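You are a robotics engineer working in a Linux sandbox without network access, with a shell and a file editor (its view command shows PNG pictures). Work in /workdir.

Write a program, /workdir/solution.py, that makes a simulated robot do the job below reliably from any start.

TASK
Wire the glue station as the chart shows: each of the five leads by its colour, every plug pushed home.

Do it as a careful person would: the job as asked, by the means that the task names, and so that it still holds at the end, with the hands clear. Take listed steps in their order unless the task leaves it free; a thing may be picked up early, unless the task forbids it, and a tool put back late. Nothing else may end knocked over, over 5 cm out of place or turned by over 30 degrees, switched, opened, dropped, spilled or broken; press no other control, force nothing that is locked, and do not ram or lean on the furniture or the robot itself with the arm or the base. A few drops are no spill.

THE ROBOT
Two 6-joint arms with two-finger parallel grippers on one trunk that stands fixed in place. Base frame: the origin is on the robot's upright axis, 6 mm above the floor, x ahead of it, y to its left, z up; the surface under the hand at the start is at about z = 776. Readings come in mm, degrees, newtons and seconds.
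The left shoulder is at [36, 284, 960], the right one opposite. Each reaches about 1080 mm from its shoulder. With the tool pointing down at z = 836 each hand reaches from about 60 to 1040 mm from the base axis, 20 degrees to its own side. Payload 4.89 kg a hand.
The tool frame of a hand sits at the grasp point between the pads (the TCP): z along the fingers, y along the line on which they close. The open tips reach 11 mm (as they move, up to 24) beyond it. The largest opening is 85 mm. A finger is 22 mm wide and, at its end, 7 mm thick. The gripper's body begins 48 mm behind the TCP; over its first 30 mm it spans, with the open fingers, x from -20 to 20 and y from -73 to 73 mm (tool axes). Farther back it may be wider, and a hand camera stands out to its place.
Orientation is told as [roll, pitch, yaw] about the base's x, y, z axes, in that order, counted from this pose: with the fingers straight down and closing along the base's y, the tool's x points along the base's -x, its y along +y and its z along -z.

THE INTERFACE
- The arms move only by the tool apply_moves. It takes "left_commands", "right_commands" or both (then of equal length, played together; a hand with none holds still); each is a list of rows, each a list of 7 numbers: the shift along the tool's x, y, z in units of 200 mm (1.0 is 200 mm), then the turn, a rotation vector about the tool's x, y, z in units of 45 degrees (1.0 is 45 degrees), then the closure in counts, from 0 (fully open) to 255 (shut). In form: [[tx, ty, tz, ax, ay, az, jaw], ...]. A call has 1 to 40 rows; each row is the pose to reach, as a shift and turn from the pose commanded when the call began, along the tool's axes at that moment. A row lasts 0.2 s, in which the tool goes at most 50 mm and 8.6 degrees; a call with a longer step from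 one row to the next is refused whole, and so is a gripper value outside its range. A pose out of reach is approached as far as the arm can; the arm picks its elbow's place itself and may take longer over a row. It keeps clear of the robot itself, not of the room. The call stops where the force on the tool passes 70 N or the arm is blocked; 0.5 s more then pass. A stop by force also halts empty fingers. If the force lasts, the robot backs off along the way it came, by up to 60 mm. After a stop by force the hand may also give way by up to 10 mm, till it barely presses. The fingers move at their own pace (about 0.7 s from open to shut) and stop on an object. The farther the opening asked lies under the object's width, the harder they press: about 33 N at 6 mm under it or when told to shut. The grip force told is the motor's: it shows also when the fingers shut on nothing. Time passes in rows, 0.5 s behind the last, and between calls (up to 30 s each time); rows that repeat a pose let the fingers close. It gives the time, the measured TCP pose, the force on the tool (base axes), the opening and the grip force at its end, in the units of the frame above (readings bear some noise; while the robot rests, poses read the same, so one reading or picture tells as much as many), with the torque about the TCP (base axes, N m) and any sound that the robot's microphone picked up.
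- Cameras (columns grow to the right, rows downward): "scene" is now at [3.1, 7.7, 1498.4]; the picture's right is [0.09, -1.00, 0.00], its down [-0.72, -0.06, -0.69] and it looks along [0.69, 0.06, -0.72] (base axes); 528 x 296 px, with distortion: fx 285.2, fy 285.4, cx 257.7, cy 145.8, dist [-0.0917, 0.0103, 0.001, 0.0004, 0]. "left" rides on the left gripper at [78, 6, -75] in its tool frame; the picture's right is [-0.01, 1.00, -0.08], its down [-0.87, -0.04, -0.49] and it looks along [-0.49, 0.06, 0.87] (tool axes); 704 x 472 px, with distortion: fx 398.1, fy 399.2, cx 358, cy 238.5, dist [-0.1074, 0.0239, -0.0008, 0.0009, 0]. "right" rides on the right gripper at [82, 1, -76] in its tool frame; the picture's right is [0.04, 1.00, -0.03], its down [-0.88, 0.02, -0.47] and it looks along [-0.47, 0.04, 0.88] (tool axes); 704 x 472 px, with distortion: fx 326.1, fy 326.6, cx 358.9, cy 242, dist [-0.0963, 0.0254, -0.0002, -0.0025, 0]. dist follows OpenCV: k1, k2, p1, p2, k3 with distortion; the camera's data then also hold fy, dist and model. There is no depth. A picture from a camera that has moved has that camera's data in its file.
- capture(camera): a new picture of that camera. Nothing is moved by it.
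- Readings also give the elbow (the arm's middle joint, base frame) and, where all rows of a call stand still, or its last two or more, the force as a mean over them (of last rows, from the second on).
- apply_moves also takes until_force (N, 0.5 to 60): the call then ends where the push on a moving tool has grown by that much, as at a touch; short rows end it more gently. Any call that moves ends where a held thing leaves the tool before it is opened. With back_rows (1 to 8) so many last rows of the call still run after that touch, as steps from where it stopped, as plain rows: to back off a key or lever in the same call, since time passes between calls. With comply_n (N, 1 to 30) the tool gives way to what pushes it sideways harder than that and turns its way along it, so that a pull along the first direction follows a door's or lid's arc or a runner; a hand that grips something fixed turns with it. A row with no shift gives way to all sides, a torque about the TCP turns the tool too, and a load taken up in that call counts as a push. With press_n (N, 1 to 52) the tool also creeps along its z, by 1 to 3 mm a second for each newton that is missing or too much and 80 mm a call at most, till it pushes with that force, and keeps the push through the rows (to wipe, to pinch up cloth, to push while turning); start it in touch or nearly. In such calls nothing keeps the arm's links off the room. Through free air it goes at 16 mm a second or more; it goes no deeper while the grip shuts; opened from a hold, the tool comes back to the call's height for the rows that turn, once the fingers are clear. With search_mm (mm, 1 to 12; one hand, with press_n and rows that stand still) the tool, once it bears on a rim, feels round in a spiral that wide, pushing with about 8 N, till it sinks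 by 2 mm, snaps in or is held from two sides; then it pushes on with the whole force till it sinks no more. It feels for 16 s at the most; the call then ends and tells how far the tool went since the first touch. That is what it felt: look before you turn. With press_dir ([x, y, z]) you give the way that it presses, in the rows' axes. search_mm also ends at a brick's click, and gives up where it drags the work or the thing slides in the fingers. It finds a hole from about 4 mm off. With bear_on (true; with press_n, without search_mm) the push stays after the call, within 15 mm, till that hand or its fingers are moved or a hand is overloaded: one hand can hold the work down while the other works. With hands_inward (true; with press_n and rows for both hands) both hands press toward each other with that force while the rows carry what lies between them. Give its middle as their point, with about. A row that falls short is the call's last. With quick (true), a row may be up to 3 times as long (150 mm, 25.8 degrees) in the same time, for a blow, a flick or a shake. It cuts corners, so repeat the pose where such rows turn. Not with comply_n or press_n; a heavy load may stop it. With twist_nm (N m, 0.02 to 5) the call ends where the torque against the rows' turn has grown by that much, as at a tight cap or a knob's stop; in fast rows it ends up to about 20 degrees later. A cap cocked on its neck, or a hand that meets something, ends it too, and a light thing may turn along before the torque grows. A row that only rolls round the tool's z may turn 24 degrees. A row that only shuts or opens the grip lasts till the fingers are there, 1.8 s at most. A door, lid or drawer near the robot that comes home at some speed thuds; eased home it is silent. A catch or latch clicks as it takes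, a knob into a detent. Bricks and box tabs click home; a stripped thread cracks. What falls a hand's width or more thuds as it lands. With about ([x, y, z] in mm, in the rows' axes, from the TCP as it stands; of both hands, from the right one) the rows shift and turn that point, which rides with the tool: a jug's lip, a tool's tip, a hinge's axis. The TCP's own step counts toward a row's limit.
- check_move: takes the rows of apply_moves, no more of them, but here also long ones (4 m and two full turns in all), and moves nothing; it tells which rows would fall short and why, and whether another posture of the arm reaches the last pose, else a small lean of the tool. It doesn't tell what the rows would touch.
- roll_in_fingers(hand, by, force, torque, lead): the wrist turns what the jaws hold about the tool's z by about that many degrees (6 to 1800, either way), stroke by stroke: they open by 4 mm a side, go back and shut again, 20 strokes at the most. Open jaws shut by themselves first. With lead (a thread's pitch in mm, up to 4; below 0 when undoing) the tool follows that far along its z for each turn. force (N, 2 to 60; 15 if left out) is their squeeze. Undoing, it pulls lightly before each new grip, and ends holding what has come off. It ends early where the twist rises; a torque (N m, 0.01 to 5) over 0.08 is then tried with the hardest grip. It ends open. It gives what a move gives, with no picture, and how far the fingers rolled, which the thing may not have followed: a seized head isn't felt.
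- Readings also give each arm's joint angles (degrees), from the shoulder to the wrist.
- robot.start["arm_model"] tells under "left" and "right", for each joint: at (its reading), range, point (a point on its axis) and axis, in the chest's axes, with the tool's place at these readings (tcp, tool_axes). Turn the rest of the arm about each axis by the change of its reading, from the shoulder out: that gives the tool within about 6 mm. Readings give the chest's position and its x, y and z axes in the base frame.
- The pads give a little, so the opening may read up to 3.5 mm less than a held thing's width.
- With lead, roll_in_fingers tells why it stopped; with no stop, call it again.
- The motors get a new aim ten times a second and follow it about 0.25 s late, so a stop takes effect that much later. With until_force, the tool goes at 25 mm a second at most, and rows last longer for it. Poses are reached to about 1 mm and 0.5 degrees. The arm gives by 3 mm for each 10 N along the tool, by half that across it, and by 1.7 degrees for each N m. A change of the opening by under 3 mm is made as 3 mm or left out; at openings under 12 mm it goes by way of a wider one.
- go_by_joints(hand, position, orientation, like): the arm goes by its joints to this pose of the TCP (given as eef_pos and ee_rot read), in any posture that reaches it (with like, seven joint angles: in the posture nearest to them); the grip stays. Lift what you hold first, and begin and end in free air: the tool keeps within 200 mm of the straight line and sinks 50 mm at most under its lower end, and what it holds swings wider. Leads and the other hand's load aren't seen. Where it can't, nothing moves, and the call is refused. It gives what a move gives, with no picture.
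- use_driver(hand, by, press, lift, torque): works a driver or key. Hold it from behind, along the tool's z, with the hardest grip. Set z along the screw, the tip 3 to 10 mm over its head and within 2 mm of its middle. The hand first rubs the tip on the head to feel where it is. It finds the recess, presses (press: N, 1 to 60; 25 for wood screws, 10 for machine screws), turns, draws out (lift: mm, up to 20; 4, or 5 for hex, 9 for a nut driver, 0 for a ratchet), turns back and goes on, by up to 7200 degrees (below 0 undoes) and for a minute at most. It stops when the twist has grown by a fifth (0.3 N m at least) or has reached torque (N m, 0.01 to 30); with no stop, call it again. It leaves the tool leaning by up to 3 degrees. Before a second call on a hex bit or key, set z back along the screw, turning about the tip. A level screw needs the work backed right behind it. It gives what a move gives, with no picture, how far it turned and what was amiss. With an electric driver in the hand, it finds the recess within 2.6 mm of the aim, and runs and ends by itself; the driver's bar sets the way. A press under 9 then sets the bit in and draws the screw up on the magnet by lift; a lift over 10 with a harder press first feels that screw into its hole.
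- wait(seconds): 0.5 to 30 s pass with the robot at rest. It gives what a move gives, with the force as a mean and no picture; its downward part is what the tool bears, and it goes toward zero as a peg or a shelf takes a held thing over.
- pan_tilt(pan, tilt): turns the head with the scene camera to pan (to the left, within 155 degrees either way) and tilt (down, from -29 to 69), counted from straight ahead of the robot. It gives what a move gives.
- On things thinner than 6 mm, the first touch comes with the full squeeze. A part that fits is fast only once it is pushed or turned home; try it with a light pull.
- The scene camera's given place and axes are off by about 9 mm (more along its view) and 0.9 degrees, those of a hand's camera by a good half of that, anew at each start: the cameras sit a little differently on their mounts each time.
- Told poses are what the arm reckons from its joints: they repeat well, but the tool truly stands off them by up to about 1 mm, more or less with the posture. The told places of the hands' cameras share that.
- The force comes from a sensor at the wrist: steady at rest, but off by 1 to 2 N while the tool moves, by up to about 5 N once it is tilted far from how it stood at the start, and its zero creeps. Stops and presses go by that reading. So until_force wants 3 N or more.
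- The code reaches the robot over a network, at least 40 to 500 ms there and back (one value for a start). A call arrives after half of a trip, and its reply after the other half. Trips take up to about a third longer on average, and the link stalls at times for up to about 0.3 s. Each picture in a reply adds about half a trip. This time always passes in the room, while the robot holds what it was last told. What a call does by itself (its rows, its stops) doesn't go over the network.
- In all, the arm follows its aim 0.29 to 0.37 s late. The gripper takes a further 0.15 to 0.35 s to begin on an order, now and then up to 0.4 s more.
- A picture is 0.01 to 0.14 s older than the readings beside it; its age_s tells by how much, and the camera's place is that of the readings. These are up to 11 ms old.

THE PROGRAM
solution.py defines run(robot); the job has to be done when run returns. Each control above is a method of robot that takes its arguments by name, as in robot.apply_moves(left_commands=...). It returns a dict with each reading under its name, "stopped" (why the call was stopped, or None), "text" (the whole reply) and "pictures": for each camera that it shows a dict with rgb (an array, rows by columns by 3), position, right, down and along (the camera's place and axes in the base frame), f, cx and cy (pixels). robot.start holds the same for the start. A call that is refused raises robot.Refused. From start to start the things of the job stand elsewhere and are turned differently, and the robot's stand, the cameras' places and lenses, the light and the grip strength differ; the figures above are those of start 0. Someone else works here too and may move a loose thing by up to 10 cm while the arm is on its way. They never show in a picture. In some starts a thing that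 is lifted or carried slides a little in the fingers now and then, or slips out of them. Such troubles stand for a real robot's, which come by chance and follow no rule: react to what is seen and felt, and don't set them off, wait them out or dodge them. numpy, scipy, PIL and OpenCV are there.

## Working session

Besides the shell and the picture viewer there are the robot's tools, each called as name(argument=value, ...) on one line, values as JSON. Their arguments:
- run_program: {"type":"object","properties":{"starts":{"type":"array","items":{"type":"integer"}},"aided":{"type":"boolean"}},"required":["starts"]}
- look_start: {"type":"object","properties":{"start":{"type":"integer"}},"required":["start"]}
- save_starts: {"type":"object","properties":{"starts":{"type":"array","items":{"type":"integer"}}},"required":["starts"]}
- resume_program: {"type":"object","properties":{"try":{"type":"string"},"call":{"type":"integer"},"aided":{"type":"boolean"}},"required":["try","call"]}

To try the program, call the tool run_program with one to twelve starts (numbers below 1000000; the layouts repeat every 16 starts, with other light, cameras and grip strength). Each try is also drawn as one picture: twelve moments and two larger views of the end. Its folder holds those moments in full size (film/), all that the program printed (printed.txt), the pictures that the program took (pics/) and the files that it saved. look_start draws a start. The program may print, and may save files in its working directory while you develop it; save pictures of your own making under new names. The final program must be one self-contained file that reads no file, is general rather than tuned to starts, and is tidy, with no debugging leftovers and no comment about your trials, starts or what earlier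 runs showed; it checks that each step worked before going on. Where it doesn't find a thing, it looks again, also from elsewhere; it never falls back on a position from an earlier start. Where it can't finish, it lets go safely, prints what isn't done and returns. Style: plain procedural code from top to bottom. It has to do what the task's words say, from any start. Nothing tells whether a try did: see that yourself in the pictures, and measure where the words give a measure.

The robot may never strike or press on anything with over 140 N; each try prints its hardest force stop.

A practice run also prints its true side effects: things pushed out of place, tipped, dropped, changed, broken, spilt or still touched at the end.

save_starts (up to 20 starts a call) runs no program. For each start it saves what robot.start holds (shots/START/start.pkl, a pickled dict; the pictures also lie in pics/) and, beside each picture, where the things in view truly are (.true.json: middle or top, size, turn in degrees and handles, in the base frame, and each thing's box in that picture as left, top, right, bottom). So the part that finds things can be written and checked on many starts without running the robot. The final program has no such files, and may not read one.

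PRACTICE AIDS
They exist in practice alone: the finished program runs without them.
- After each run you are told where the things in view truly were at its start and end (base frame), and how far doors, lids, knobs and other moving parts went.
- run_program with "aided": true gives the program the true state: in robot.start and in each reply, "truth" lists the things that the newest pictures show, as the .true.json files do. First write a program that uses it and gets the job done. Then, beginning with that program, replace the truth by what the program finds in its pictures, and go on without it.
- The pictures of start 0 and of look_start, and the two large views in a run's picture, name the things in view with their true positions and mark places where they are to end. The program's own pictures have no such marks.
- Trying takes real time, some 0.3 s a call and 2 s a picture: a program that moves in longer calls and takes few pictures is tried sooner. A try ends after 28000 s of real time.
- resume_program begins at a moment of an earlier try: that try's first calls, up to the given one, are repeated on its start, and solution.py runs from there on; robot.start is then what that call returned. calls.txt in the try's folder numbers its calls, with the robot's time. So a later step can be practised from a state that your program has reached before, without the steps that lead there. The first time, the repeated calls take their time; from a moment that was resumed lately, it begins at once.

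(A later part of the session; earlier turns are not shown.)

```bash
cd /workdir && cat src/f_plugs.py src/h_grip.py
```

```text
# ---------------------------------------------------------------- seeing the leads


def ramp(value, low, high):
    return np.clip((value - low) / (high - low), 0, 1)


def lead_hues(rgb):
    """How much each pixel of a white-balanced map has each lead's hue."""
    hue, saturation, value = cv2.split(cv2.cvtColor(rgb, cv2.COLOR_RGB2HSV))
    saturation = saturation * value / (value + 0.15)
    return {colour: ramp(saturation, 0.7 * least, 1.3 * least) * (abs(wrap(hue - tone)) < spread)
            for colour, (tone, spread, least) in HUES.items()}


def lead_colours(rgb):
    """How much each pixel of a white-balanced map shows each lead."""
    layers, value = lead_hues(rgb), rgb.max(2)
    ground = ndimage.grey_closing(cv2.blur(value, (3, 3)), 37) + 0.01
    layers["black"] = ramp(value / ground, 0.62, 0.45) * (1 - sum(layers.values())) * (ground > 0.5)
    shows = {}
    for colour, layer in layers.items():
        # Gaps are bridged where another cable crosses, or where a black plug's top face shines.
        cover = ndimage.maximum_filter(sum(layers[other] for other in HUES if other != colour), 3)
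        cover = np.maximum(cover, ramp(value / ground, 0.85, 0.7) * (colour == "black"))
        bridged = cv2.morphologyEx(layer, cv2.MORPH_CLOSE, cv2.getStructuringElement(cv2.MORPH_ELLIPSE, (13, 13)))
        narrow = ndimage.grey_opening(cv2.blur(layer, (9, 9)), 37) < 0.5
        shows[colour] = np.maximum(layer, np.minimum(bridged, cover)) * narrow
    return shows


def top_view(job, view, middle, half):
    """A level map around middle, a pixel a mm, with the leads' colours."""
    y, x = np.mgrid[-half[1]:half[1] + 1, -half[0]:half[0] + 1]
    points = middle + np.stack([x, y, 0 * x], -1)
    before, _ = row_place(job, points)
    seen = in_sight(view, points)
    rgb = cv2.GaussianBlur(sample(view["rgb"], project(view, points)), (0, 0), 0.6)
    bench = rgb[seen & (before > 10) & (before < job["edge"])]
    if len(bench):
        rgb = rgb / np.median(bench[bench.sum(1) >= np.median(bench.sum(1))] + 1, 0)
    inside = seen & (before > -70) & (before < job["edge"])
    shows = {colour: np.float32(layer * inside) for colour, layer in lead_colours(rgb).items()}
    return {"points": points, "seen": np.float32(seen), "shows": shows, "value": rgb.max(2),
            "eye": view["place"], "rgb": rgb}


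def bench_edge(job, view):
    """How far before the devices the bench ends."""
    before, along = np.mgrid[240:460, -250:251:10]
    points = (row_point(job, 0, 0, job["middle"][2] - SOCKET_HEIGHT)
              - before[..., None] * heading(job["yaw"]) + along[..., None] * heading(job["yaw"] + 90))
    brightness = np.median(sample(view["grey"], project(view, points)), 1)
    drop = 1 - brightness[4:] / (brightness[:-4] + 1)
    return float(before[np.argmax(drop > 0.5 * drop.max()) + 3, 0])


def map_values(top, layer, points):
    pixels = (points - top["points"][0, 0])[..., :2]
    return ndimage.map_coordinates(layer, [pixels[..., 1], pixels[..., 0]], order=1)


def plug_likeness(top, colour, middles, yaw):
    """How much the map looks like plug bodies with these middles that point this way."""
    slant = ((middles - top["eye"]) / (top["eye"] - middles)[:, 2:])[:, None]
    aside = heading(yaw + 90) * np.hypot(1, slant @ heading(yaw + 90))[..., None]
    bulge = heading(yaw) * 4 * abs(slant @ heading(yaw))[..., None]

    def part(lengths, widths, shift=0):
        s, t = (np.reshape(grid, (-1, 1)) for grid in np.meshgrid(lengths, widths))
        return map_values(top, top["shows"][colour], middles[:, None] + s * heading(yaw) + t * aside + shift)

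    body = part([-12, -8, -4, 0, 4, 8, 12], [-5, -3, 3, 5]).mean(1)
    flanks = part([-12, -6, 0, 6, 12], [-9, -7.5, 7.5, 9]).mean(1)
    front = part([15, 17, 19], [-4, 0, 4], bulge).mean(1)
    neck = part([-18, -21], [-1.5, 1.5]).mean(1) - part([-17, -20], [-6, 6], -bulge).mean(1)
    behind, ahead = (np.min([part([way * s], np.arange(-w, w + 1)).max(1)
                             for s, w in ((24, 3), (28, 7), (32, 10))], 0) for way in (-1, 1))
    return body - 0.45 * flanks - 0.4 * front + 0.2 * neck + 0.2 * behind - 0.15 * ahead


def true_yaw(top, middle, yaw):
    """The heading near yaw along which the body's faces and edges run."""
    s, t = np.mgrid[-10:10.1:1, -10:10.1:0.5][..., None]
    ways = yaw + np.arange(-12, 12.1, 1)
    patches = [np.log(map_values(top, top["value"], middle + s * heading(way) + t * heading(way + 90)) + 0.1)
               for way in ways]
    return wrap(ways[np.argmin([abs(patch - np.median(patch, 0)).mean() for patch in patches])])


def body_front(top, colour, middle, yaw):
    """Where the plug's body ends and its pin begins."""
    slant = (middle - top["eye"]) / (top["eye"] - middle)[2]
    s, t = np.mgrid[6:24:0.5, -4:4.1:2][..., None]
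    strips = map_values(top, top["shows"][colour], middle + s * heading(yaw) + t * heading(yaw + 90))
    end = 6 + 0.5 * np.minimum.accumulate((strips > 0.4).sum(1) >= 4).sum()
    return middle + np.clip(end - 4 * max(slant @ heading(yaw), 0), 10, 18) * heading(yaw)


def new_plug(colour, middle, yaw):
    return {"colour": colour, "middle": middle, "front": middle, "yaw": yaw, "score": 0.0,
            "pitch": 0.0, "raised": 0.0, "hanging": False}


def find_plugs(top, colour):
    """The plugs of one colour that lie wholly in a map, the clearest first."""
    thick = cv2.distanceTransform(np.uint8(cv2.blur(top["shows"][colour], (3, 3)) > 0.5), cv2.DIST_L2, 5) > 3.9
    thick &= ndimage.minimum_filter(top["seen"], 41, mode="constant") > 0
    middles = top["points"][::2, ::2][thick[::2, ::2]]
    yaws = np.arange(0, 360, 10.0)
    scores = np.array([plug_likeness(top, colour, middles, yaw) for yaw in yaws])
    plugs = []
    while scores.size and scores.max() > 0.7:
        way, place = np.unravel_index(scores.argmax(), scores.shape)
        near = middles[place] + np.mgrid[-2.5:2.6:0.5, -2.5:2.6:0.5, 0:1].reshape(3, -1).T
        ways = yaws[way] + np.arange(-14, 14.1, 2)
        fine = np.array([plug_likeness(top, colour, near, yaw) for yaw in ways])
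        weight = np.exp((fine - fine.max()) / 0.015)
        middle = np.average(near, 0, weight.sum(0))
        yaw = true_yaw(top, middle, np.average(ways, 0, weight.sum(1)))
        plugs.append(dict(new_plug(colour, middle, yaw), score=fine.max(), front=body_front(top, colour, middle, yaw)))
        offset = middles - middle
        scores[:, (abs(offset @ heading(yaw)) < 26) & (abs(offset @ heading(yaw + 90)) < 10)] = 0
    return sorted(plugs, key=lambda plug: -plug["score"])


def on_device(job, view, point):
    """Whether what the view shows at this point of the bench is a device's front, or a plug in it."""
    sight, ahead = (point - view["place"]) / length(point - view["place"]), heading(job["yaw"])
    before, _ = row_place(job, point)
    face = point + sight * before / max(sight @ ahead, 0.05)
    sockets = job["sockets"]["left"]
    return (before < 3 and any(length((face - socket)[:2]) < 40 for socket in sockets.values())
            or any(length(np.cross(sockets[name] - 15 * ahead - point, sight)) < 10 for name in job["done"]))


def scan(job, view, middle, half):
    """A map of the bench with the plugs that lie on it."""
    top = top_view(job, view, middle, half)
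    top["plugs"] = [plug for colour in WIRING for plug in find_plugs(top, colour)
                    if not on_device(job, view, plug["middle"])]
    return top


def same_plug(plugs, plug, within):
    """The one of the plugs that best matches this one, or None."""
    near = [other for other in plugs if other["colour"] == plug["colour"] and other["score"] > plug["score"] - 0.4
            and length(other["middle"] - plug["middle"]) < within]
    return max(near, key=lambda other: other["score"] - length(other["middle"] - plug["middle"]) / 30, default=None)


def follow_cable(top, plug):
    """Places 6 mm apart along the cable behind a plug, each with the heading back to the plug."""
    layer = cv2.GaussianBlur(top["shows"][plug["colour"]], (0, 0), 1.8)
    point, yaw, trail = plug["middle"] - 22 * heading(plug["yaw"]), plug["yaw"], []
    turns, reach = np.arange(-80, 81, 5), np.array([4, 8, 12, 16])[:, None, None]
    while len(trail) < 60:
        values = map_values(top, layer, point - reach * heading(yaw + turns)).mean(0)
        best = np.argmax(values - (turns / 140) ** 2)
        if values[best] < 0.17:
            break
        yaw = wrap(yaw + turns[best])
        point = point - 6 * heading(yaw)
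        trail.append((point, yaw))
    return trail


def hanging_ends(job, top, colour):
    """Stand-ins for a plug, wherever the cable of this colour runs over the bench's edge."""
    rim = np.array([row_point(job, job["edge"] - 14, along, top["points"][0, 0, 2]) for along in range(-560, 561)])
    labels, count = ndimage.label(map_values(top, top["shows"][colour], rim) > 0.5)
    outward = wrap(job["yaw"] + 180)
    ends = [dict(new_plug(colour, rim[labels == label + 1].mean(0) + 22 * heading(outward), outward), hanging=True)
            for label in range(count)]
    return [end for end in ends if len(follow_cable(top, end)) > 8]


def stroke(top, points, width):
    """A mask of the map that covers a line through the points."""
    pixels = np.int32(np.round((np.array(points) - top["points"][0, 0])[:, :2]))
    return cv2.polylines(np.zeros_like(top["seen"]), [pixels], False, 1.0, width)


def pin_line(plug):
    return [plug["front"], plug["front"] + PINS[plug["colour"]] * heading(plug["yaw"])]


def clutter(top, plug=None, places=60):
    """Where something lies on the bench, other than this plug and so many places along its cable."""
    layers = dict(top["shows"])
    shaded = ndimage.maximum_filter(sum(layers[colour] for colour in HUES), 9) > 0.5
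    layers["black"] = ramp(layers["black"], 0.5, 1) * ~shaded
    pins = [stroke(top, pin_line(other), 6) for other in top["plugs"] if other is not plug and other["score"] > 1]
    if plug:
        rear = plug["middle"] - 12 * heading(plug["yaw"])
        cable = stroke(top, [rear] + [point for point, _ in follow_cable(top, plug)[:places]], 10)
        layers[plug["colour"]] = layers[plug["colour"]] * (1 - cable) * (1 - stroke(top, [rear, plug["front"]], 17))
        layers["black"] = layers["black"] * (1 - stroke(top, [rear] + pin_line(plug), 22))
    return np.float32(np.clip(sum(list(layers.values()) + pins), 0, 1))


# ---------------------------------------------------------------- planning grips

def tip_depth(tilt, opening):
    """How far the fingers' lowest corners lie below the TCP."""
    reach = 24.5 - (opening - 11.6) ** 2 / 420
    return reach * np.cos(np.radians(tilt)) + 11 * abs(np.sin(np.radians(tilt)))


def pinch_pose(point, yaw, tilt, opening):
    """The pose in which the fingertips stand on the bench to either side of the point."""
    return point - 24 * np.sin(np.radians(tilt)) * heading(yaw) + tip_depth(tilt, opening) * UP, yaw, tilt


def hold_drop(plug, height, radius):
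    """How far a plug that is taken with the TCP at this height will lie below the TCP once it is level."""
    sine, cosine = np.sin(np.radians(plug["pitch"])), np.cos(np.radians(plug["pitch"]))
    return (height - plug["raised"] - WORK_FRONT * sine) / cosine - radius


def work_point(plug):
    """Where the fingertips take a plug in order to plug it in."""
    tilt, pitch = WORK_TILT - plug["pitch"], np.radians(plug["pitch"])
    drop = hold_drop(plug, tip_depth(tilt, 13) + 1, PLUG_RADIUS)
    behind = WORK_FRONT * np.cos(pitch) - drop * np.sin(pitch) - 24 * np.sin(np.radians(tilt))
    return plug["front"] - behind * heading(plug["yaw"])


def home_pose(job, hand, name, drop=21.0):
    """The pose in which a plug that is held drop mm below the TCP is home in this socket."""
    return job["sockets"][hand][name] - WORK_FRONT * heading(job["yaw"]) + drop * UP, job["yaw"], WORK_TILT


def open_sockets(job, colour):
    return [name for name in WIRING[colour] if name not in job["done"]]


def sockets_in_reach(job, hand, colour):
    return [name for name in open_sockets(job, colour)
            if arm_points(job, hand, shifted(home_pose(job, hand, name), 10 * heading(job["yaw"]))) is not None]


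def room_to_grip(job, hand, pose, opening):
    """Whether the hand can come down to this pose, clear of the plugs that are already in."""
    above = shifted(pose, -70 * tool_axes(*pose[1:])[:, 2])
    points = np.linspace(hand_outline(pose, opening), hand_outline(above, opening), 4).reshape(-1, 3)
    for name in job["done"]:
        offset = points - job["sockets"][hand][name]
        if ((offset @ heading(job["yaw"]) > -48) & (abs(offset @ heading(job["yaw"] + 90)) < 25)
                & (offset[:, 2] < 15)).any():
            return False
    return room_for(job, hand, pose, opening) and room_for(job, hand, above, opening)


def grip_choices(top, plug):
    """Ways to take a lead: (cost, point, heading of the lead there, mm behind the plug, turn, tilt, kind)."""
    yaw = plug["yaw"]
    choices = [(0, work_point(plug), yaw, 0, 0, WORK_TILT - plug["pitch"], "work")] * (plug["raised"] < 14)
    for flip, tilt, skew in itertools.product((0, 180), (0, 15, 30, -15), (0, -20, 20, -40, 40)):
        cost = flip / 180 + abs(tilt) / 6 + (skew / 10) ** 2
        for back in (0, 7, -7):
            point = plug["middle"] - back * heading(yaw)
            choices.append((14 + cost + abs(back) / 3, point, yaw, back, flip + skew, tilt, "body"))
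    if plug["hanging"]:
        choices = []
    for number, (point, way) in list(enumerate(follow_cable(top, plug)))[2::2]:
        for flip, tilt, skew in itertools.product((0, 180), (0, 15), (0, -35, 35)):
            cost = 24 + number / 2 + flip / 180 + abs(tilt) / 3 + abs(skew) / 6
            choices.append((cost, point, way, 28 + 6 * number, flip + skew, tilt, "cable"))
    return choices


def crowding(top, layer, point, yaw, width):
    """The cost of other things where the fingers take something this wide: most if they run across it."""
    def share(lowest, highest):
        s, t = np.mgrid[-12:12.1:2, lowest:highest:9j][..., None]
        return map_values(top, layer, point + s * heading(yaw) + t * heading(yaw + 90)).mean()

    left, right = (share(side * (width / 2 + 2), side * (width / 2 + 12)) for side in (1, -1))
    return 22 * (left + right) + 100 * min(left, right) + 80 * share(-width / 2 - 1, width / 2 + 1)


def choose_grip(job, hand, top, plug):
    """The best grip on a plug or its cable that leaves the fingers room, or None."""
    things, own = clutter(top, plug, 3), top["shows"][plug["colour"]]
    on_plug = things * stroke(top, [plug["front"], plug["middle"] - 14 * heading(plug["yaw"])], 12)
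    tall = np.maximum(ndimage.grey_opening(things, 7), 0.15 * things) + 2 * on_plug
    crossed = (things * stroke(top, pin_line(plug), 30)).sum() > 40
    direct = bool(sockets_in_reach(job, hand, plug["colour"]))
    layers = {"work": things, "body": tall, "cable": clutter(top)}
    # A cable counts towards its own crowding, and that much is let off.
    alone = np.percentile([crowding(top, own, *place, 13) for place in follow_cable(top, plug)] + [35], 20)
    hidden = 1 - ndimage.minimum_filter(top["seen"], 31, mode="constant")
    grips = []
    for cost, point, way, back, turn, tilt, kind in grip_choices(top, plug):
        yaw, skew = wrap(way + turn), np.radians(abs(wrap(2 * turn)) / 2)
        opening = 13 / np.cos(skew) + 22 * np.tan(skew) + 6
        if kind == "cable":
            cost += max(crowding(top, layers[kind], point, way, 13) - min(1.1 * alone, 38), 0)
        else:
            cost += crowding(top, layers[kind], point, yaw, opening - 6)
        cost += 30 * map_values(top, hidden, point[None])[0] + 14 * (kind == "work" and not direct)
        cost += 8 * sum(length((point - place)[:2]) < 10 and abs(yaw - angle) < 15 for place, angle in job["tried"])
        # Closing turns the lead into line with the fingers, which must not jam its ends against a device.
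        flip = 180 * (turn > 90)
        ends = point + np.outer([back - 26, back + 18 + PINS[plug["colour"]]], heading(yaw + flip))
        if not skew or back > 60 or row_place(job, ends)[0].min() > 3:
            grips.append({"cost": cost, "kind": kind, "point": at_height(point, job["table"][hand]), "yaw": yaw,
                          "tilt": tilt, "opening": opening, "back": back, "flip": flip,
                          "draw": (PINS[plug["colour"]] + 22) * (crossed and kind != "cable")})
    for grip in sorted(grips, key=lambda grip: grip["cost"]):
        grip["pose"] = pinch_pose(grip["point"], grip["yaw"], grip["tilt"], grip["opening"])
        if room_to_grip(job, hand, grip["pose"], grip["opening"]):
            return grip
    return None


def free_space(top, plug=None):
    """How far each place of the map lies from the nearest thing."""
    return ndimage.distance_transform_edt((cv2.blur(clutter(top, plug), (3, 3)) < 0.4) & (top["seen"] > 0))


def hauling_spot(job, hand, plug, grip):
    """The pose to which to haul a cable that hangs over the edge: in, and towards its sockets."""
    start = row_place(job, grip["point"])[1]
    goal = np.mean([row_place(job, job["sockets"][hand][name])[1] for name in WIRING[plug["colour"]]])
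    poses = (pinch_pose(row_point(job, before, start + np.clip(goal - start, -most, most), job["table"][hand]),
                        grip["yaw"], grip["tilt"], 13) for before in (100, 140, 180) for most in (120, 60, 0))
    return next((pose for pose in poses if room_to_grip(job, hand, pose, 30)), None)


def free_spot(job, hand, top, plug, grip):
    """The pose in which to lay a held lead down so that its plug is easy to take, or None."""
    space = free_space(top, plug)
    middles = np.array([row_point(job, before, along, job["table"][hand])
                        for before in np.arange(90, job["edge"] - 50, 15) for along in range(-360, 361, 15)])
    pull = at_height(plug["middle"], job["table"][hand]) - middles
    spots = []
    for yaw in job["yaw"] + np.arange(-105, 106, 15):
        line = np.arange(-35, 16 + PINS[plug["colour"]], 10)[:, None, None] * heading(yaw)
        cost = (np.maximum(38 - map_values(top, space, middles + line).min(0), 0) + length(pull) / 25
                + abs(wrap(yaw - plug["yaw"])) / 25 + abs(yaw - job["yaw"]) / 40
                + np.maximum(abs(row_place(job, middles)[0] - 165) - 25, 0) / 7 + 20 * (length(pull) < 40))
        if grip["back"] > 60:
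            cost += 150 * (1 - pull @ heading(yaw) / (length(pull) + 1))
        points = middles - grip["back"] * heading(yaw)
        cost += np.maximum(row_place(job, points)[0] - job["edge"] + 20, 0)
        spots += zip(cost, middles, points, itertools.repeat(yaw))
    takers = [taker for taker in SIDE if sockets_in_reach(job, taker, plug["colour"])]
    for _, middle, point, yaw in sorted(spots, key=lambda spot: spot[0])[:4000]:
        pose = pinch_pose(point, wrap(yaw + grip["flip"]), grip["tilt"], 13)
        if abs(pose[1] - grip["yaw"]) > 200:
            continue
        if any(all(room_to_grip(job, taker, pinch_pose(middle, yaw + spring, WORK_TILT, 21), 21)
                   for spring in (-25, 25)) for taker in takers) and room_to_grip(job, hand, pose, 30):
            return pose
    return None
```

```bash
cd /workdir && cat src/i_work.py src/y_job.py src/z_run.py
```

```text
# ---------------------------------------------------------------- handling the leads

def opening_now(job, hand):
    return job["now"][hand + "_opening"]


def holding(job, hand):
    return job["now"][hand + "_grip_force"] > 4


def force_now(job, hand):
    return np.array(job["now"][hand + "_contact_force"], float)


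def nudge(job, hand, shift, **options):
    return move(job, hand, [shifted(job["aim"][hand], shift)], **options)


def set_fingers(job, hand, opening):
    return nudge(job, hand, 0 * UP, opening=opening, rest=2)


def heard(job, sound, since):
    return any(sound in noise for noise in job["sounds"][since:])


def inspect_plug(job, hand, plug, grip):
    """Looks at a plug from close by; gives the map and the plug in it, which may be None."""
    target = at_height((plug["middle"] + grip["point"]) / 2, job["table"][hand] + PLUG_RADIUS)
    poses = (looking_pose(job, hand, target, grip["yaw"] + share * (job["yaw"] - grip["yaw"]), tilt, distance)
             for distance in (235 + grip["back"] / 2, 360) for tilt in (3, 15, 28) for share in (0, 0.3, 0.6, 1))
    pose = next((pose for pose in poses if room_for(job, hand, pose, WIDE)), None)
    if pose is not None:
        travel(job, hand, pose, WIDE)
    top = scan(job, look(job, hand), target, (170, 170))
    return top, same_plug(hanging_ends(job, top, plug["colour"]) if plug["hanging"] else top["plugs"], plug, 30)


def measure_lie(job, hand, top, plug):
    """Looks at a plug from both sides to see how far it dips its pin and how high it lies."""
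    above, eyes, sights = job["aim"][hand], [top["eye"]], [plug]
    for side in (-90, 90):
        poses = (shifted(above, far * heading(plug["yaw"] + side)) for far in (110, 75, 40))
        for pose in (pose for pose in poses if room_for(job, hand, pose, WIDE)):
            move(job, hand, [pose], rest=1)
            view = look(job, hand)
            seen = same_plug(find_plugs(top_view(job, view, plug["middle"], (70, 70)), plug["colour"]), plug, 20)
            if seen and abs(wrap(seen["yaw"] - plug["yaw"])) < 25:
                eyes.append(view["place"])
                sights.append(seen)
                break
    if length(np.ptp(eyes, 0)) < 70:
        return
    lines = np.array([seen["middle"] for seen in sights]) - eyes
    axis = np.linalg.svd(np.cross(lines, heading([seen["yaw"] for seen in sights])))[2][-1]
    pitch = np.degrees(np.arcsin(-axis[2])) * np.sign(axis @ heading(plug["yaw"]))
    # A slanting plug has its middle off the bench, by about a millimetre for four degrees.
    rise = triangulate(np.array(eyes), lines)[0][2] - plug["middle"][2]
    if pitch > 3.2:
        plug["pitch"] = min(pitch, 4 + 3.7 * max(rise, 0), 30)
    elif pitch < -3.2 and rise > 2.2:
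        plug["pitch"] = max(1.25 * pitch, -3.7 * rise, -20)
    slope = np.sin(np.radians(plug["pitch"]))
    lift = rise - 15 * abs(slope)
    plug["raised"] = float(lift * (lift > 3.5) + 28 * max(-slope, 0))
    plug["front"] = plug["front"] + lines[0] * plug["raised"] / lines[0, 2]


def let_go(job, hand):
    """Opens the fingers a little, draws them back along their own line and sheds any cable."""
    set_fingers(job, hand, max(opening_now(job, hand), 12) + 9)
    nudge(job, hand, -65 * tool_now(job, hand)[1][:, 2], step=18)
    if row_clearance(job, hand_outline(job["aim"][hand], WIDE)).min() > 3:
        set_fingers(job, hand, WIDE)


def reach_down(job, hand, grip):
    """Lowers the fingertips beside a lead and rakes away what they land on; gives their height left."""
    pose, opening = grip["pose"], grip["opening"]
    for strokes_left in (3, 2, 1, 0):
        move(job, hand, [shifted(pose, (3.5 if grip["kind"] == "body" else -5) * UP)], step=2.5, until_force=4)
        left = job["aim"][hand][0][2] - pose[0][2]
        if (left < (5.5 if grip["kind"] == "body" else 2.2) or not strokes_left
                or not room_to_grip(job, hand, pose, opening + 20)):
            return left
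        nudge(job, hand, -3 * UP, rest=1)
        nudge(job, hand, -1 * UP, opening=opening + 20, rest=2)
        move(job, hand, [shifted(pose, (left + 12) * UP)])
        set_fingers(job, hand, opening)


def take(job, hand, grip):
    """Grips a lead on the bench; gives the TCP's height above the bench, or None if nothing is held."""
    job["tried"].append((grip["point"], grip["yaw"]))
    if travel(job, hand, shifted(grip["pose"], 24 * UP), grip["opening"]):
        return None
    left, depth = reach_down(job, hand, grip), 0.7 + tip_depth(grip["tilt"], 12)
    # Fingertips that stand higher than a plug's flanks would ride over it.
    if left < 6:
        # The fingers grow longer as they close, so they need a little room above what they touched.
        nudge(job, hand, (depth - tip_depth(grip["tilt"], grip["opening"])) * UP)
        set_fingers(job, hand, 2 if grip["kind"] == "cable" else 9)
    if not holding(job, hand):
        let_go(job, hand)
        return None
    if grip["kind"] == "work":
        set_fingers(job, hand, 5)
    # A pin under another cable is drawn out from under it before it is lifted.
    drawn = shifted(job["aim"][hand], 2 * UP - grip["draw"] * heading(grip["yaw"] + grip["flip"]))
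    if grip["draw"] and room_to_grip(job, hand, drawn, 13):
        move(job, hand, [drawn], until_force=SNAG)
    return depth + left * (abs(left) > 2)


def carry(job, hand, pose):
    """Carries a held lead low over the others to a pose; tells whether it got there, held as before."""
    width, ends = opening_now(job, hand), []
    for position, yaw, tilt in (job["aim"][hand], pose):
        over = at_height(position, job["middle"][2] + 55)
        away = over - max(100 - row_place(job, over)[0], 0) * heading(job["yaw"])
        ends.append([(over, yaw, tilt), (away, yaw, tilt)])
    stopped = move(job, hand, ends[0] + ends[1][::-1] + [pose], step=25, rest=1, until_force=SNAG)
    return not stopped and holding(job, hand) and opening_now(job, hand) > width - 3


def lay_down(job, hand, poses):
    """Lays the held lead down at the first of the poses that it can be carried to, and lets go."""
    for pose in filter(None, poses):
        if not holding(job, hand):
            break
        if carry(job, hand, shifted(pose, 18 * UP)):
            move(job, hand, [shifted(pose, 1.5 * UP)], step=3, until_force=4)
            break
    let_go(job, hand)


# ---------------------------------------------------------------- plugging in

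def short_of(job, hand, pose):
    return (pose[0] - tool_now(job, hand)[0]) @ heading(job["yaw"])


def push(job, hand, goal, limit, zero):
    """Pushes towards a pose until the plug snaps home or the load is limit newtons over zero.

    A side load jams the pin, so each step also gives way to the sideways force.
    """
    ahead, since = heading(job["yaw"]), len(job["sounds"])
    for _ in range(40):
        force, way = force_now(job, hand) - zero, goal[0] - tool_now(job, hand)[0]
        load = -force @ ahead
        if load > (12 if heard(job, "snap", since) else limit) or way @ ahead < 0 or length(np.cross(way, ahead)) > 4.5:
            break
        step = np.clip((limit + 2 - load) / 3, 0.7, 2.5)
        if nudge(job, hand, step * ahead + np.clip((force + load * ahead) / 7, -1.2, 1.2), rest=1):
            break


def ease_off(job, hand, zero):
    ahead = heading(job["yaw"])
    nudge(job, hand, min((force_now(job, hand) - zero) @ ahead, 0) / 3.2 * ahead)


def wiggle(job, hand, radius):
    """Takes the hand once round a small circle about the plug's axis, upwards first."""
    aim, aside = job["aim"][hand], heading(job["yaw"] + 90)
    ring = [shifted(aim, radius * (np.cos(turn) * UP + np.sin(turn) * aside)) for turn in np.radians(range(0, 361, 40))]
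    move(job, hand, ring + [aim], step=2, rest=1)


def push_boot(job, hand, name, short, drop):
    """Takes a plug in its socket by the boot, where the fingers bear on its back, and pushes hard.

    Tells whether there was a plug to push.
    """
    ahead, level = heading(job["yaw"]), home_pose(job, hand, name, drop)
    goal, since = shifted(level, -14 * ahead), len(job["sounds"])
    for behind in short + np.array([31, 39, 47, 55]):
        set_fingers(job, hand, 22)
        move(job, hand, [shifted(level, -behind * ahead)], step=8)
        set_fingers(job, hand, 8)
        if opening_now(job, hand) < 10.5:
            break
    zero = force_now(job, hand)
    if not move(job, hand, [goal], step=2, until_force=4):
        return False
    set_fingers(job, hand, 1)
    for limit, radius in ((42, 2), (46, 3.5), (52, 2.5), (55, 4.5)):
        push(job, hand, goal, limit, zero)
        if not heard(job, "snap", since):
            wiggle(job, hand, radius)
        if heard(job, "snap", since):
            break
    ease_off(job, hand, zero)
    return True


def find_hole(job, hand, colour, home):
    """Sets the held plug into the socket that it stands before; tells whether it went in."""
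    ahead, aside = heading(job["yaw"]), heading(job["yaw"] + 90)
    clear = -(1.15 * PINS[colour] + 5) * ahead
    for up, left in ((0.7, 0), (3.5, 0), (-2.2, 0), (6, 0), (0.7, 2.7), (0.7, -2.7)):
        aim = shifted(home, up * UP + left * aside)
        move(job, hand, [shifted(aim, clear)], rest=1)
        look(job, hand)  # DEV
        zero, since = force_now(job, hand), len(job["sounds"])
        move(job, hand, [aim], step=2, until_force=5)
        push(job, hand, shifted(aim, 4 * ahead), 20, zero)
        ease_off(job, hand, zero)
        # A pin that has found the hole resists a light pull.
        if heard(job, "snap", since) or nudge(job, hand, -6 * ahead, step=0.8, until_force=5):
            return True
        move(job, hand, [shifted(aim, clear)], step=8)
        if opening_now(job, hand) < 10:
            break
    return False


def plug_in(job, hand, colour, name, drop):
    """Pushes the held plug home in a socket and lets go; False if it never got into the hole."""
    home, since = home_pose(job, hand, name, drop), len(job["sounds"])
    if not (carry(job, hand, shifted(home, -(1.15 * PINS[colour] + 10) * heading(job["yaw"])))
            and find_hole(job, hand, colour, home)):
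        return False
    short = max(short_of(job, hand, home), 0)
    if all(heard(job, "snap", since) or push_boot(job, hand, name, short, level) for level in BOOT_DROPS):
        job["done"].add(name)
        job["snapped"][name] = heard(job, "snap", since)
    let_go(job, hand)
    look(job, hand)  # DEV
    return True


def looks_home(job, hand, name, colour):
    """Looks down at a socket; tells whether a plug of this colour covers its middle and stands out from it."""
    socket, ahead, aside = job["sockets"][hand][name], heading(job["yaw"]), heading(job["yaw"] + 90)
    poses = (looking_pose(job, hand, socket, job["yaw"], tilt, distance)
             for tilt in (5, 12, 20, 28, 36) for distance in (250, 300))
    pose = next((pose for pose in poses if room_for(job, hand, pose, WIDE)), None)
    if pose is None:
        return False
    travel(job, hand, pose, WIDE)
    top = top_view(job, look(job, hand), socket - 40 * ahead, (110, 90))
    layer = ramp(top["value"], 0.7, 0.5) if colour == "black" else lead_hues(top["rgb"])[colour]
    s, t = np.mgrid[-2:2.1:1, -3:3.1:1][..., None]
    shares = [map_values(top, layer, socket - (out + s) * ahead + t * aside).mean() for out in (0, 23, 27, 31)]
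    dbg("HOME", name, np.array(shares))  # DEV
    return shares[0] > 0.7 and np.median(shares[1:]) > 0.6


def check_socket(job, colour, name):
    """Looks at a plug that was put in. If it does not look home, pushes it again or finds it gone."""
    hand = "left" if row_place(job, job["sockets"]["left"][name])[1] > 20 else "right"
    if looks_home(job, hand, name, colour) and job["snapped"][name]:
        return
    since = len(job["sounds"])
    travel(job, hand, shifted(home_pose(job, hand, name, 45), -40 * heading(job["yaw"])), 22)
    if not push_boot(job, hand, name, 0, BOOT_DROPS[0]):
        job["done"].remove(name)
    job["snapped"][name] |= heard(job, "snap", since)
    let_go(job, hand)



# ---------------------------------------------------------------- the job

def new_job(robot):
    """Everything that is known about the robot and the station."""
    job = {"robot": robot, "now": dict(robot.start), "sounds": [], "sockets": {hand: {} for hand in SIDE},
           "done": set(), "snapped": {}, "tried": [], "doubts": [], "setbacks": [], "hand": "right",
           "table": {}, "arms": {}, "aim": {}, "lean": {}, "jaw": {}, "mount": {}, "camera": {}}
    for hand in SIDE:
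        job["arms"][hand] = {key: np.array(value, float) for key, value in robot.start["arm_model"][hand].items()}
        job["aim"][hand] = (None, 0.0, 0.0)
        job["aim"][hand] = pose_now(job, hand)
        job["lean"][hand], job["jaw"][hand], job["mount"][hand] = 0.0, 0.0, np.zeros(6)
        position, axes = tool_now(job, hand)
        job["camera"][hand] = (np.array(robot.start["pictures"][hand]["position"]) - position) @ axes
    return job

def survey(job):
    """Measures the sockets and the bench; tells whether that worked."""
    if not find_timer(job):
        return False
    for hand in SIDE:
        if not any(survey_side(job, hand, back) for back in (0, 30, 60)) or not feel_table(job, hand):
            return False
    share_sockets(job)
    return True


def loose_plugs(job, top, least):
    """The plugs in the map that still have to go in, in the order in which to take them.

    Plugs close to the devices come first, before other leads hang over them. Then it goes lead by lead.
    """
    def belief(plug):
        return plug["score"] - 0.15 * sum(length(plug["middle"] - place) < 15 for place in job["doubts"])

    def turn(plug):
        colour = plug["colour"]
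        return (list(WIRING).index(colour) + 5 * len(open_sockets(job, colour)) + 30 * max(1.1 - belief(plug), 0)
                - 12 * (row_place(job, plug["middle"])[0] < 85) + row_place(job, plug["middle"])[0] / 1000
                + 3 * max(job["setbacks"].count(colour) - 3, 0))

    plugs = []
    for colour in WIRING:
        own = [plug for plug in top["plugs"] if plug["colour"] == colour and belief(plug) > least]
        plugs += sorted(own, key=belief, reverse=True)[:len(open_sockets(job, colour))]
    return sorted(plugs, key=turn)


def socket_for(job, hand, plug, plugs):
    """The socket in this hand's reach that keeps the lead's two ends from crossing, or None."""
    names = sockets_in_reach(job, hand, plug["colour"])
    for other in plugs:
        if other is not plug and other["colour"] == plug["colour"]:
            leftward = heading(plug["yaw"] + 90) + heading(other["yaw"] + 90)
            names = names[::-1] if (other["middle"] - plug["middle"]) @ leftward > 0 else names
    return next(iter(names), None)


def work_on(job, hand, top, plug, grip, name):
    """Puts a plug into the named socket, or else lays it where that is easier; tells whether it is in."""
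    near, close = inspect_plug(job, hand, plug, grip) if grip["back"] < 130 else (top, plug)
    grip = close and choose_grip(job, hand, near, close)
    if grip and grip["kind"] == "work" and name:
        measure_lie(job, hand, near, close)
        grip = choose_grip(job, hand, near, close)
    height = grip and take(job, hand, grip)
    if not height or (grip["kind"] != "cable" and opening_now(job, hand) < 10.5):
        job["doubts"].append(plug["middle"])
    if not height:
        return False
    if grip["kind"] == "work" and name and 10.5 < opening_now(job, hand) < 15:
        if plug_in(job, hand, plug["colour"], name, hold_drop(close, height, opening_now(job, hand) / 2)):
            return name in job["done"]
    spot = hauling_spot(job, hand, plug, grip) if plug["hanging"] else free_spot(job, hand, top, plug, grip)
    lay_down(job, hand, [spot, grip["pose"]])
    return False


def next_step(job, misses):
    """Looks over the bench and works on the next plug; tells whether there was one to work on."""
    if misses:
        job["hand"] = OTHER[job["hand"]]
    top = overview(job, job["hand"], misses // 2)
    plugs = loose_plugs(job, top, 0.95 if misses < 4 else 0.7)
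    missing = [colour for colour in WIRING
               if sum(plug["colour"] == colour for plug in plugs) < len(open_sockets(job, colour))]
    for plug in plugs + [end for colour in missing for end in hanging_ends(job, top, colour)]:
        grips = [(hand, choose_grip(job, hand, top, plug)) for hand in SIDE]
        grips = [(grip["cost"] + SIDE[hand] * (plug["yaw"] / 90 - plug["middle"][1] / 200), hand, grip)
                 for hand, grip in grips if grip]
        if grips:
            _, hand, grip = min(grips)
            job["hand"] = hand
            dbg("PLUG", plug["colour"], plug["middle"], round(plug["yaw"]), round(plug["score"], 2))  # DEV
            if not work_on(job, hand, top, plug, grip, socket_for(job, hand, plug, plugs)):
                job["setbacks"].append(plug["colour"])
            return True
    return False


def wire(job):
    """Works until every plug is in and has been seen there, or nothing more can be done."""
    misses, since = 0, len(job["sounds"])
    for _ in range(45):
        misses = 0 if next_step(job, misses) else misses + 1
        if len(job["done"]) == 2 * len(WIRING) or heard(job, "pop", since):
            since = len(job["sounds"])
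            for colour in WIRING:
                for name in job["done"].intersection(WIRING[colour]):
                    check_socket(job, colour, name)
        if len(job["done"]) == 2 * len(WIRING) or misses > 2 * len(OVERVIEWS):
            return


def run(robot):
    job = new_job(robot)
    if survey(job):
        wire(job)
    for hand in SIDE:
        park(job, hand)
    for colour in WIRING:
        for name in WIRING[colour]:
            if name not in job["done"]:
                print(f"Not done: the {colour} lead is not plugged into {name}.")
            elif not job["snapped"][name]:
                print(f"Not done: the {colour} plug in {name} did not snap home.")
```

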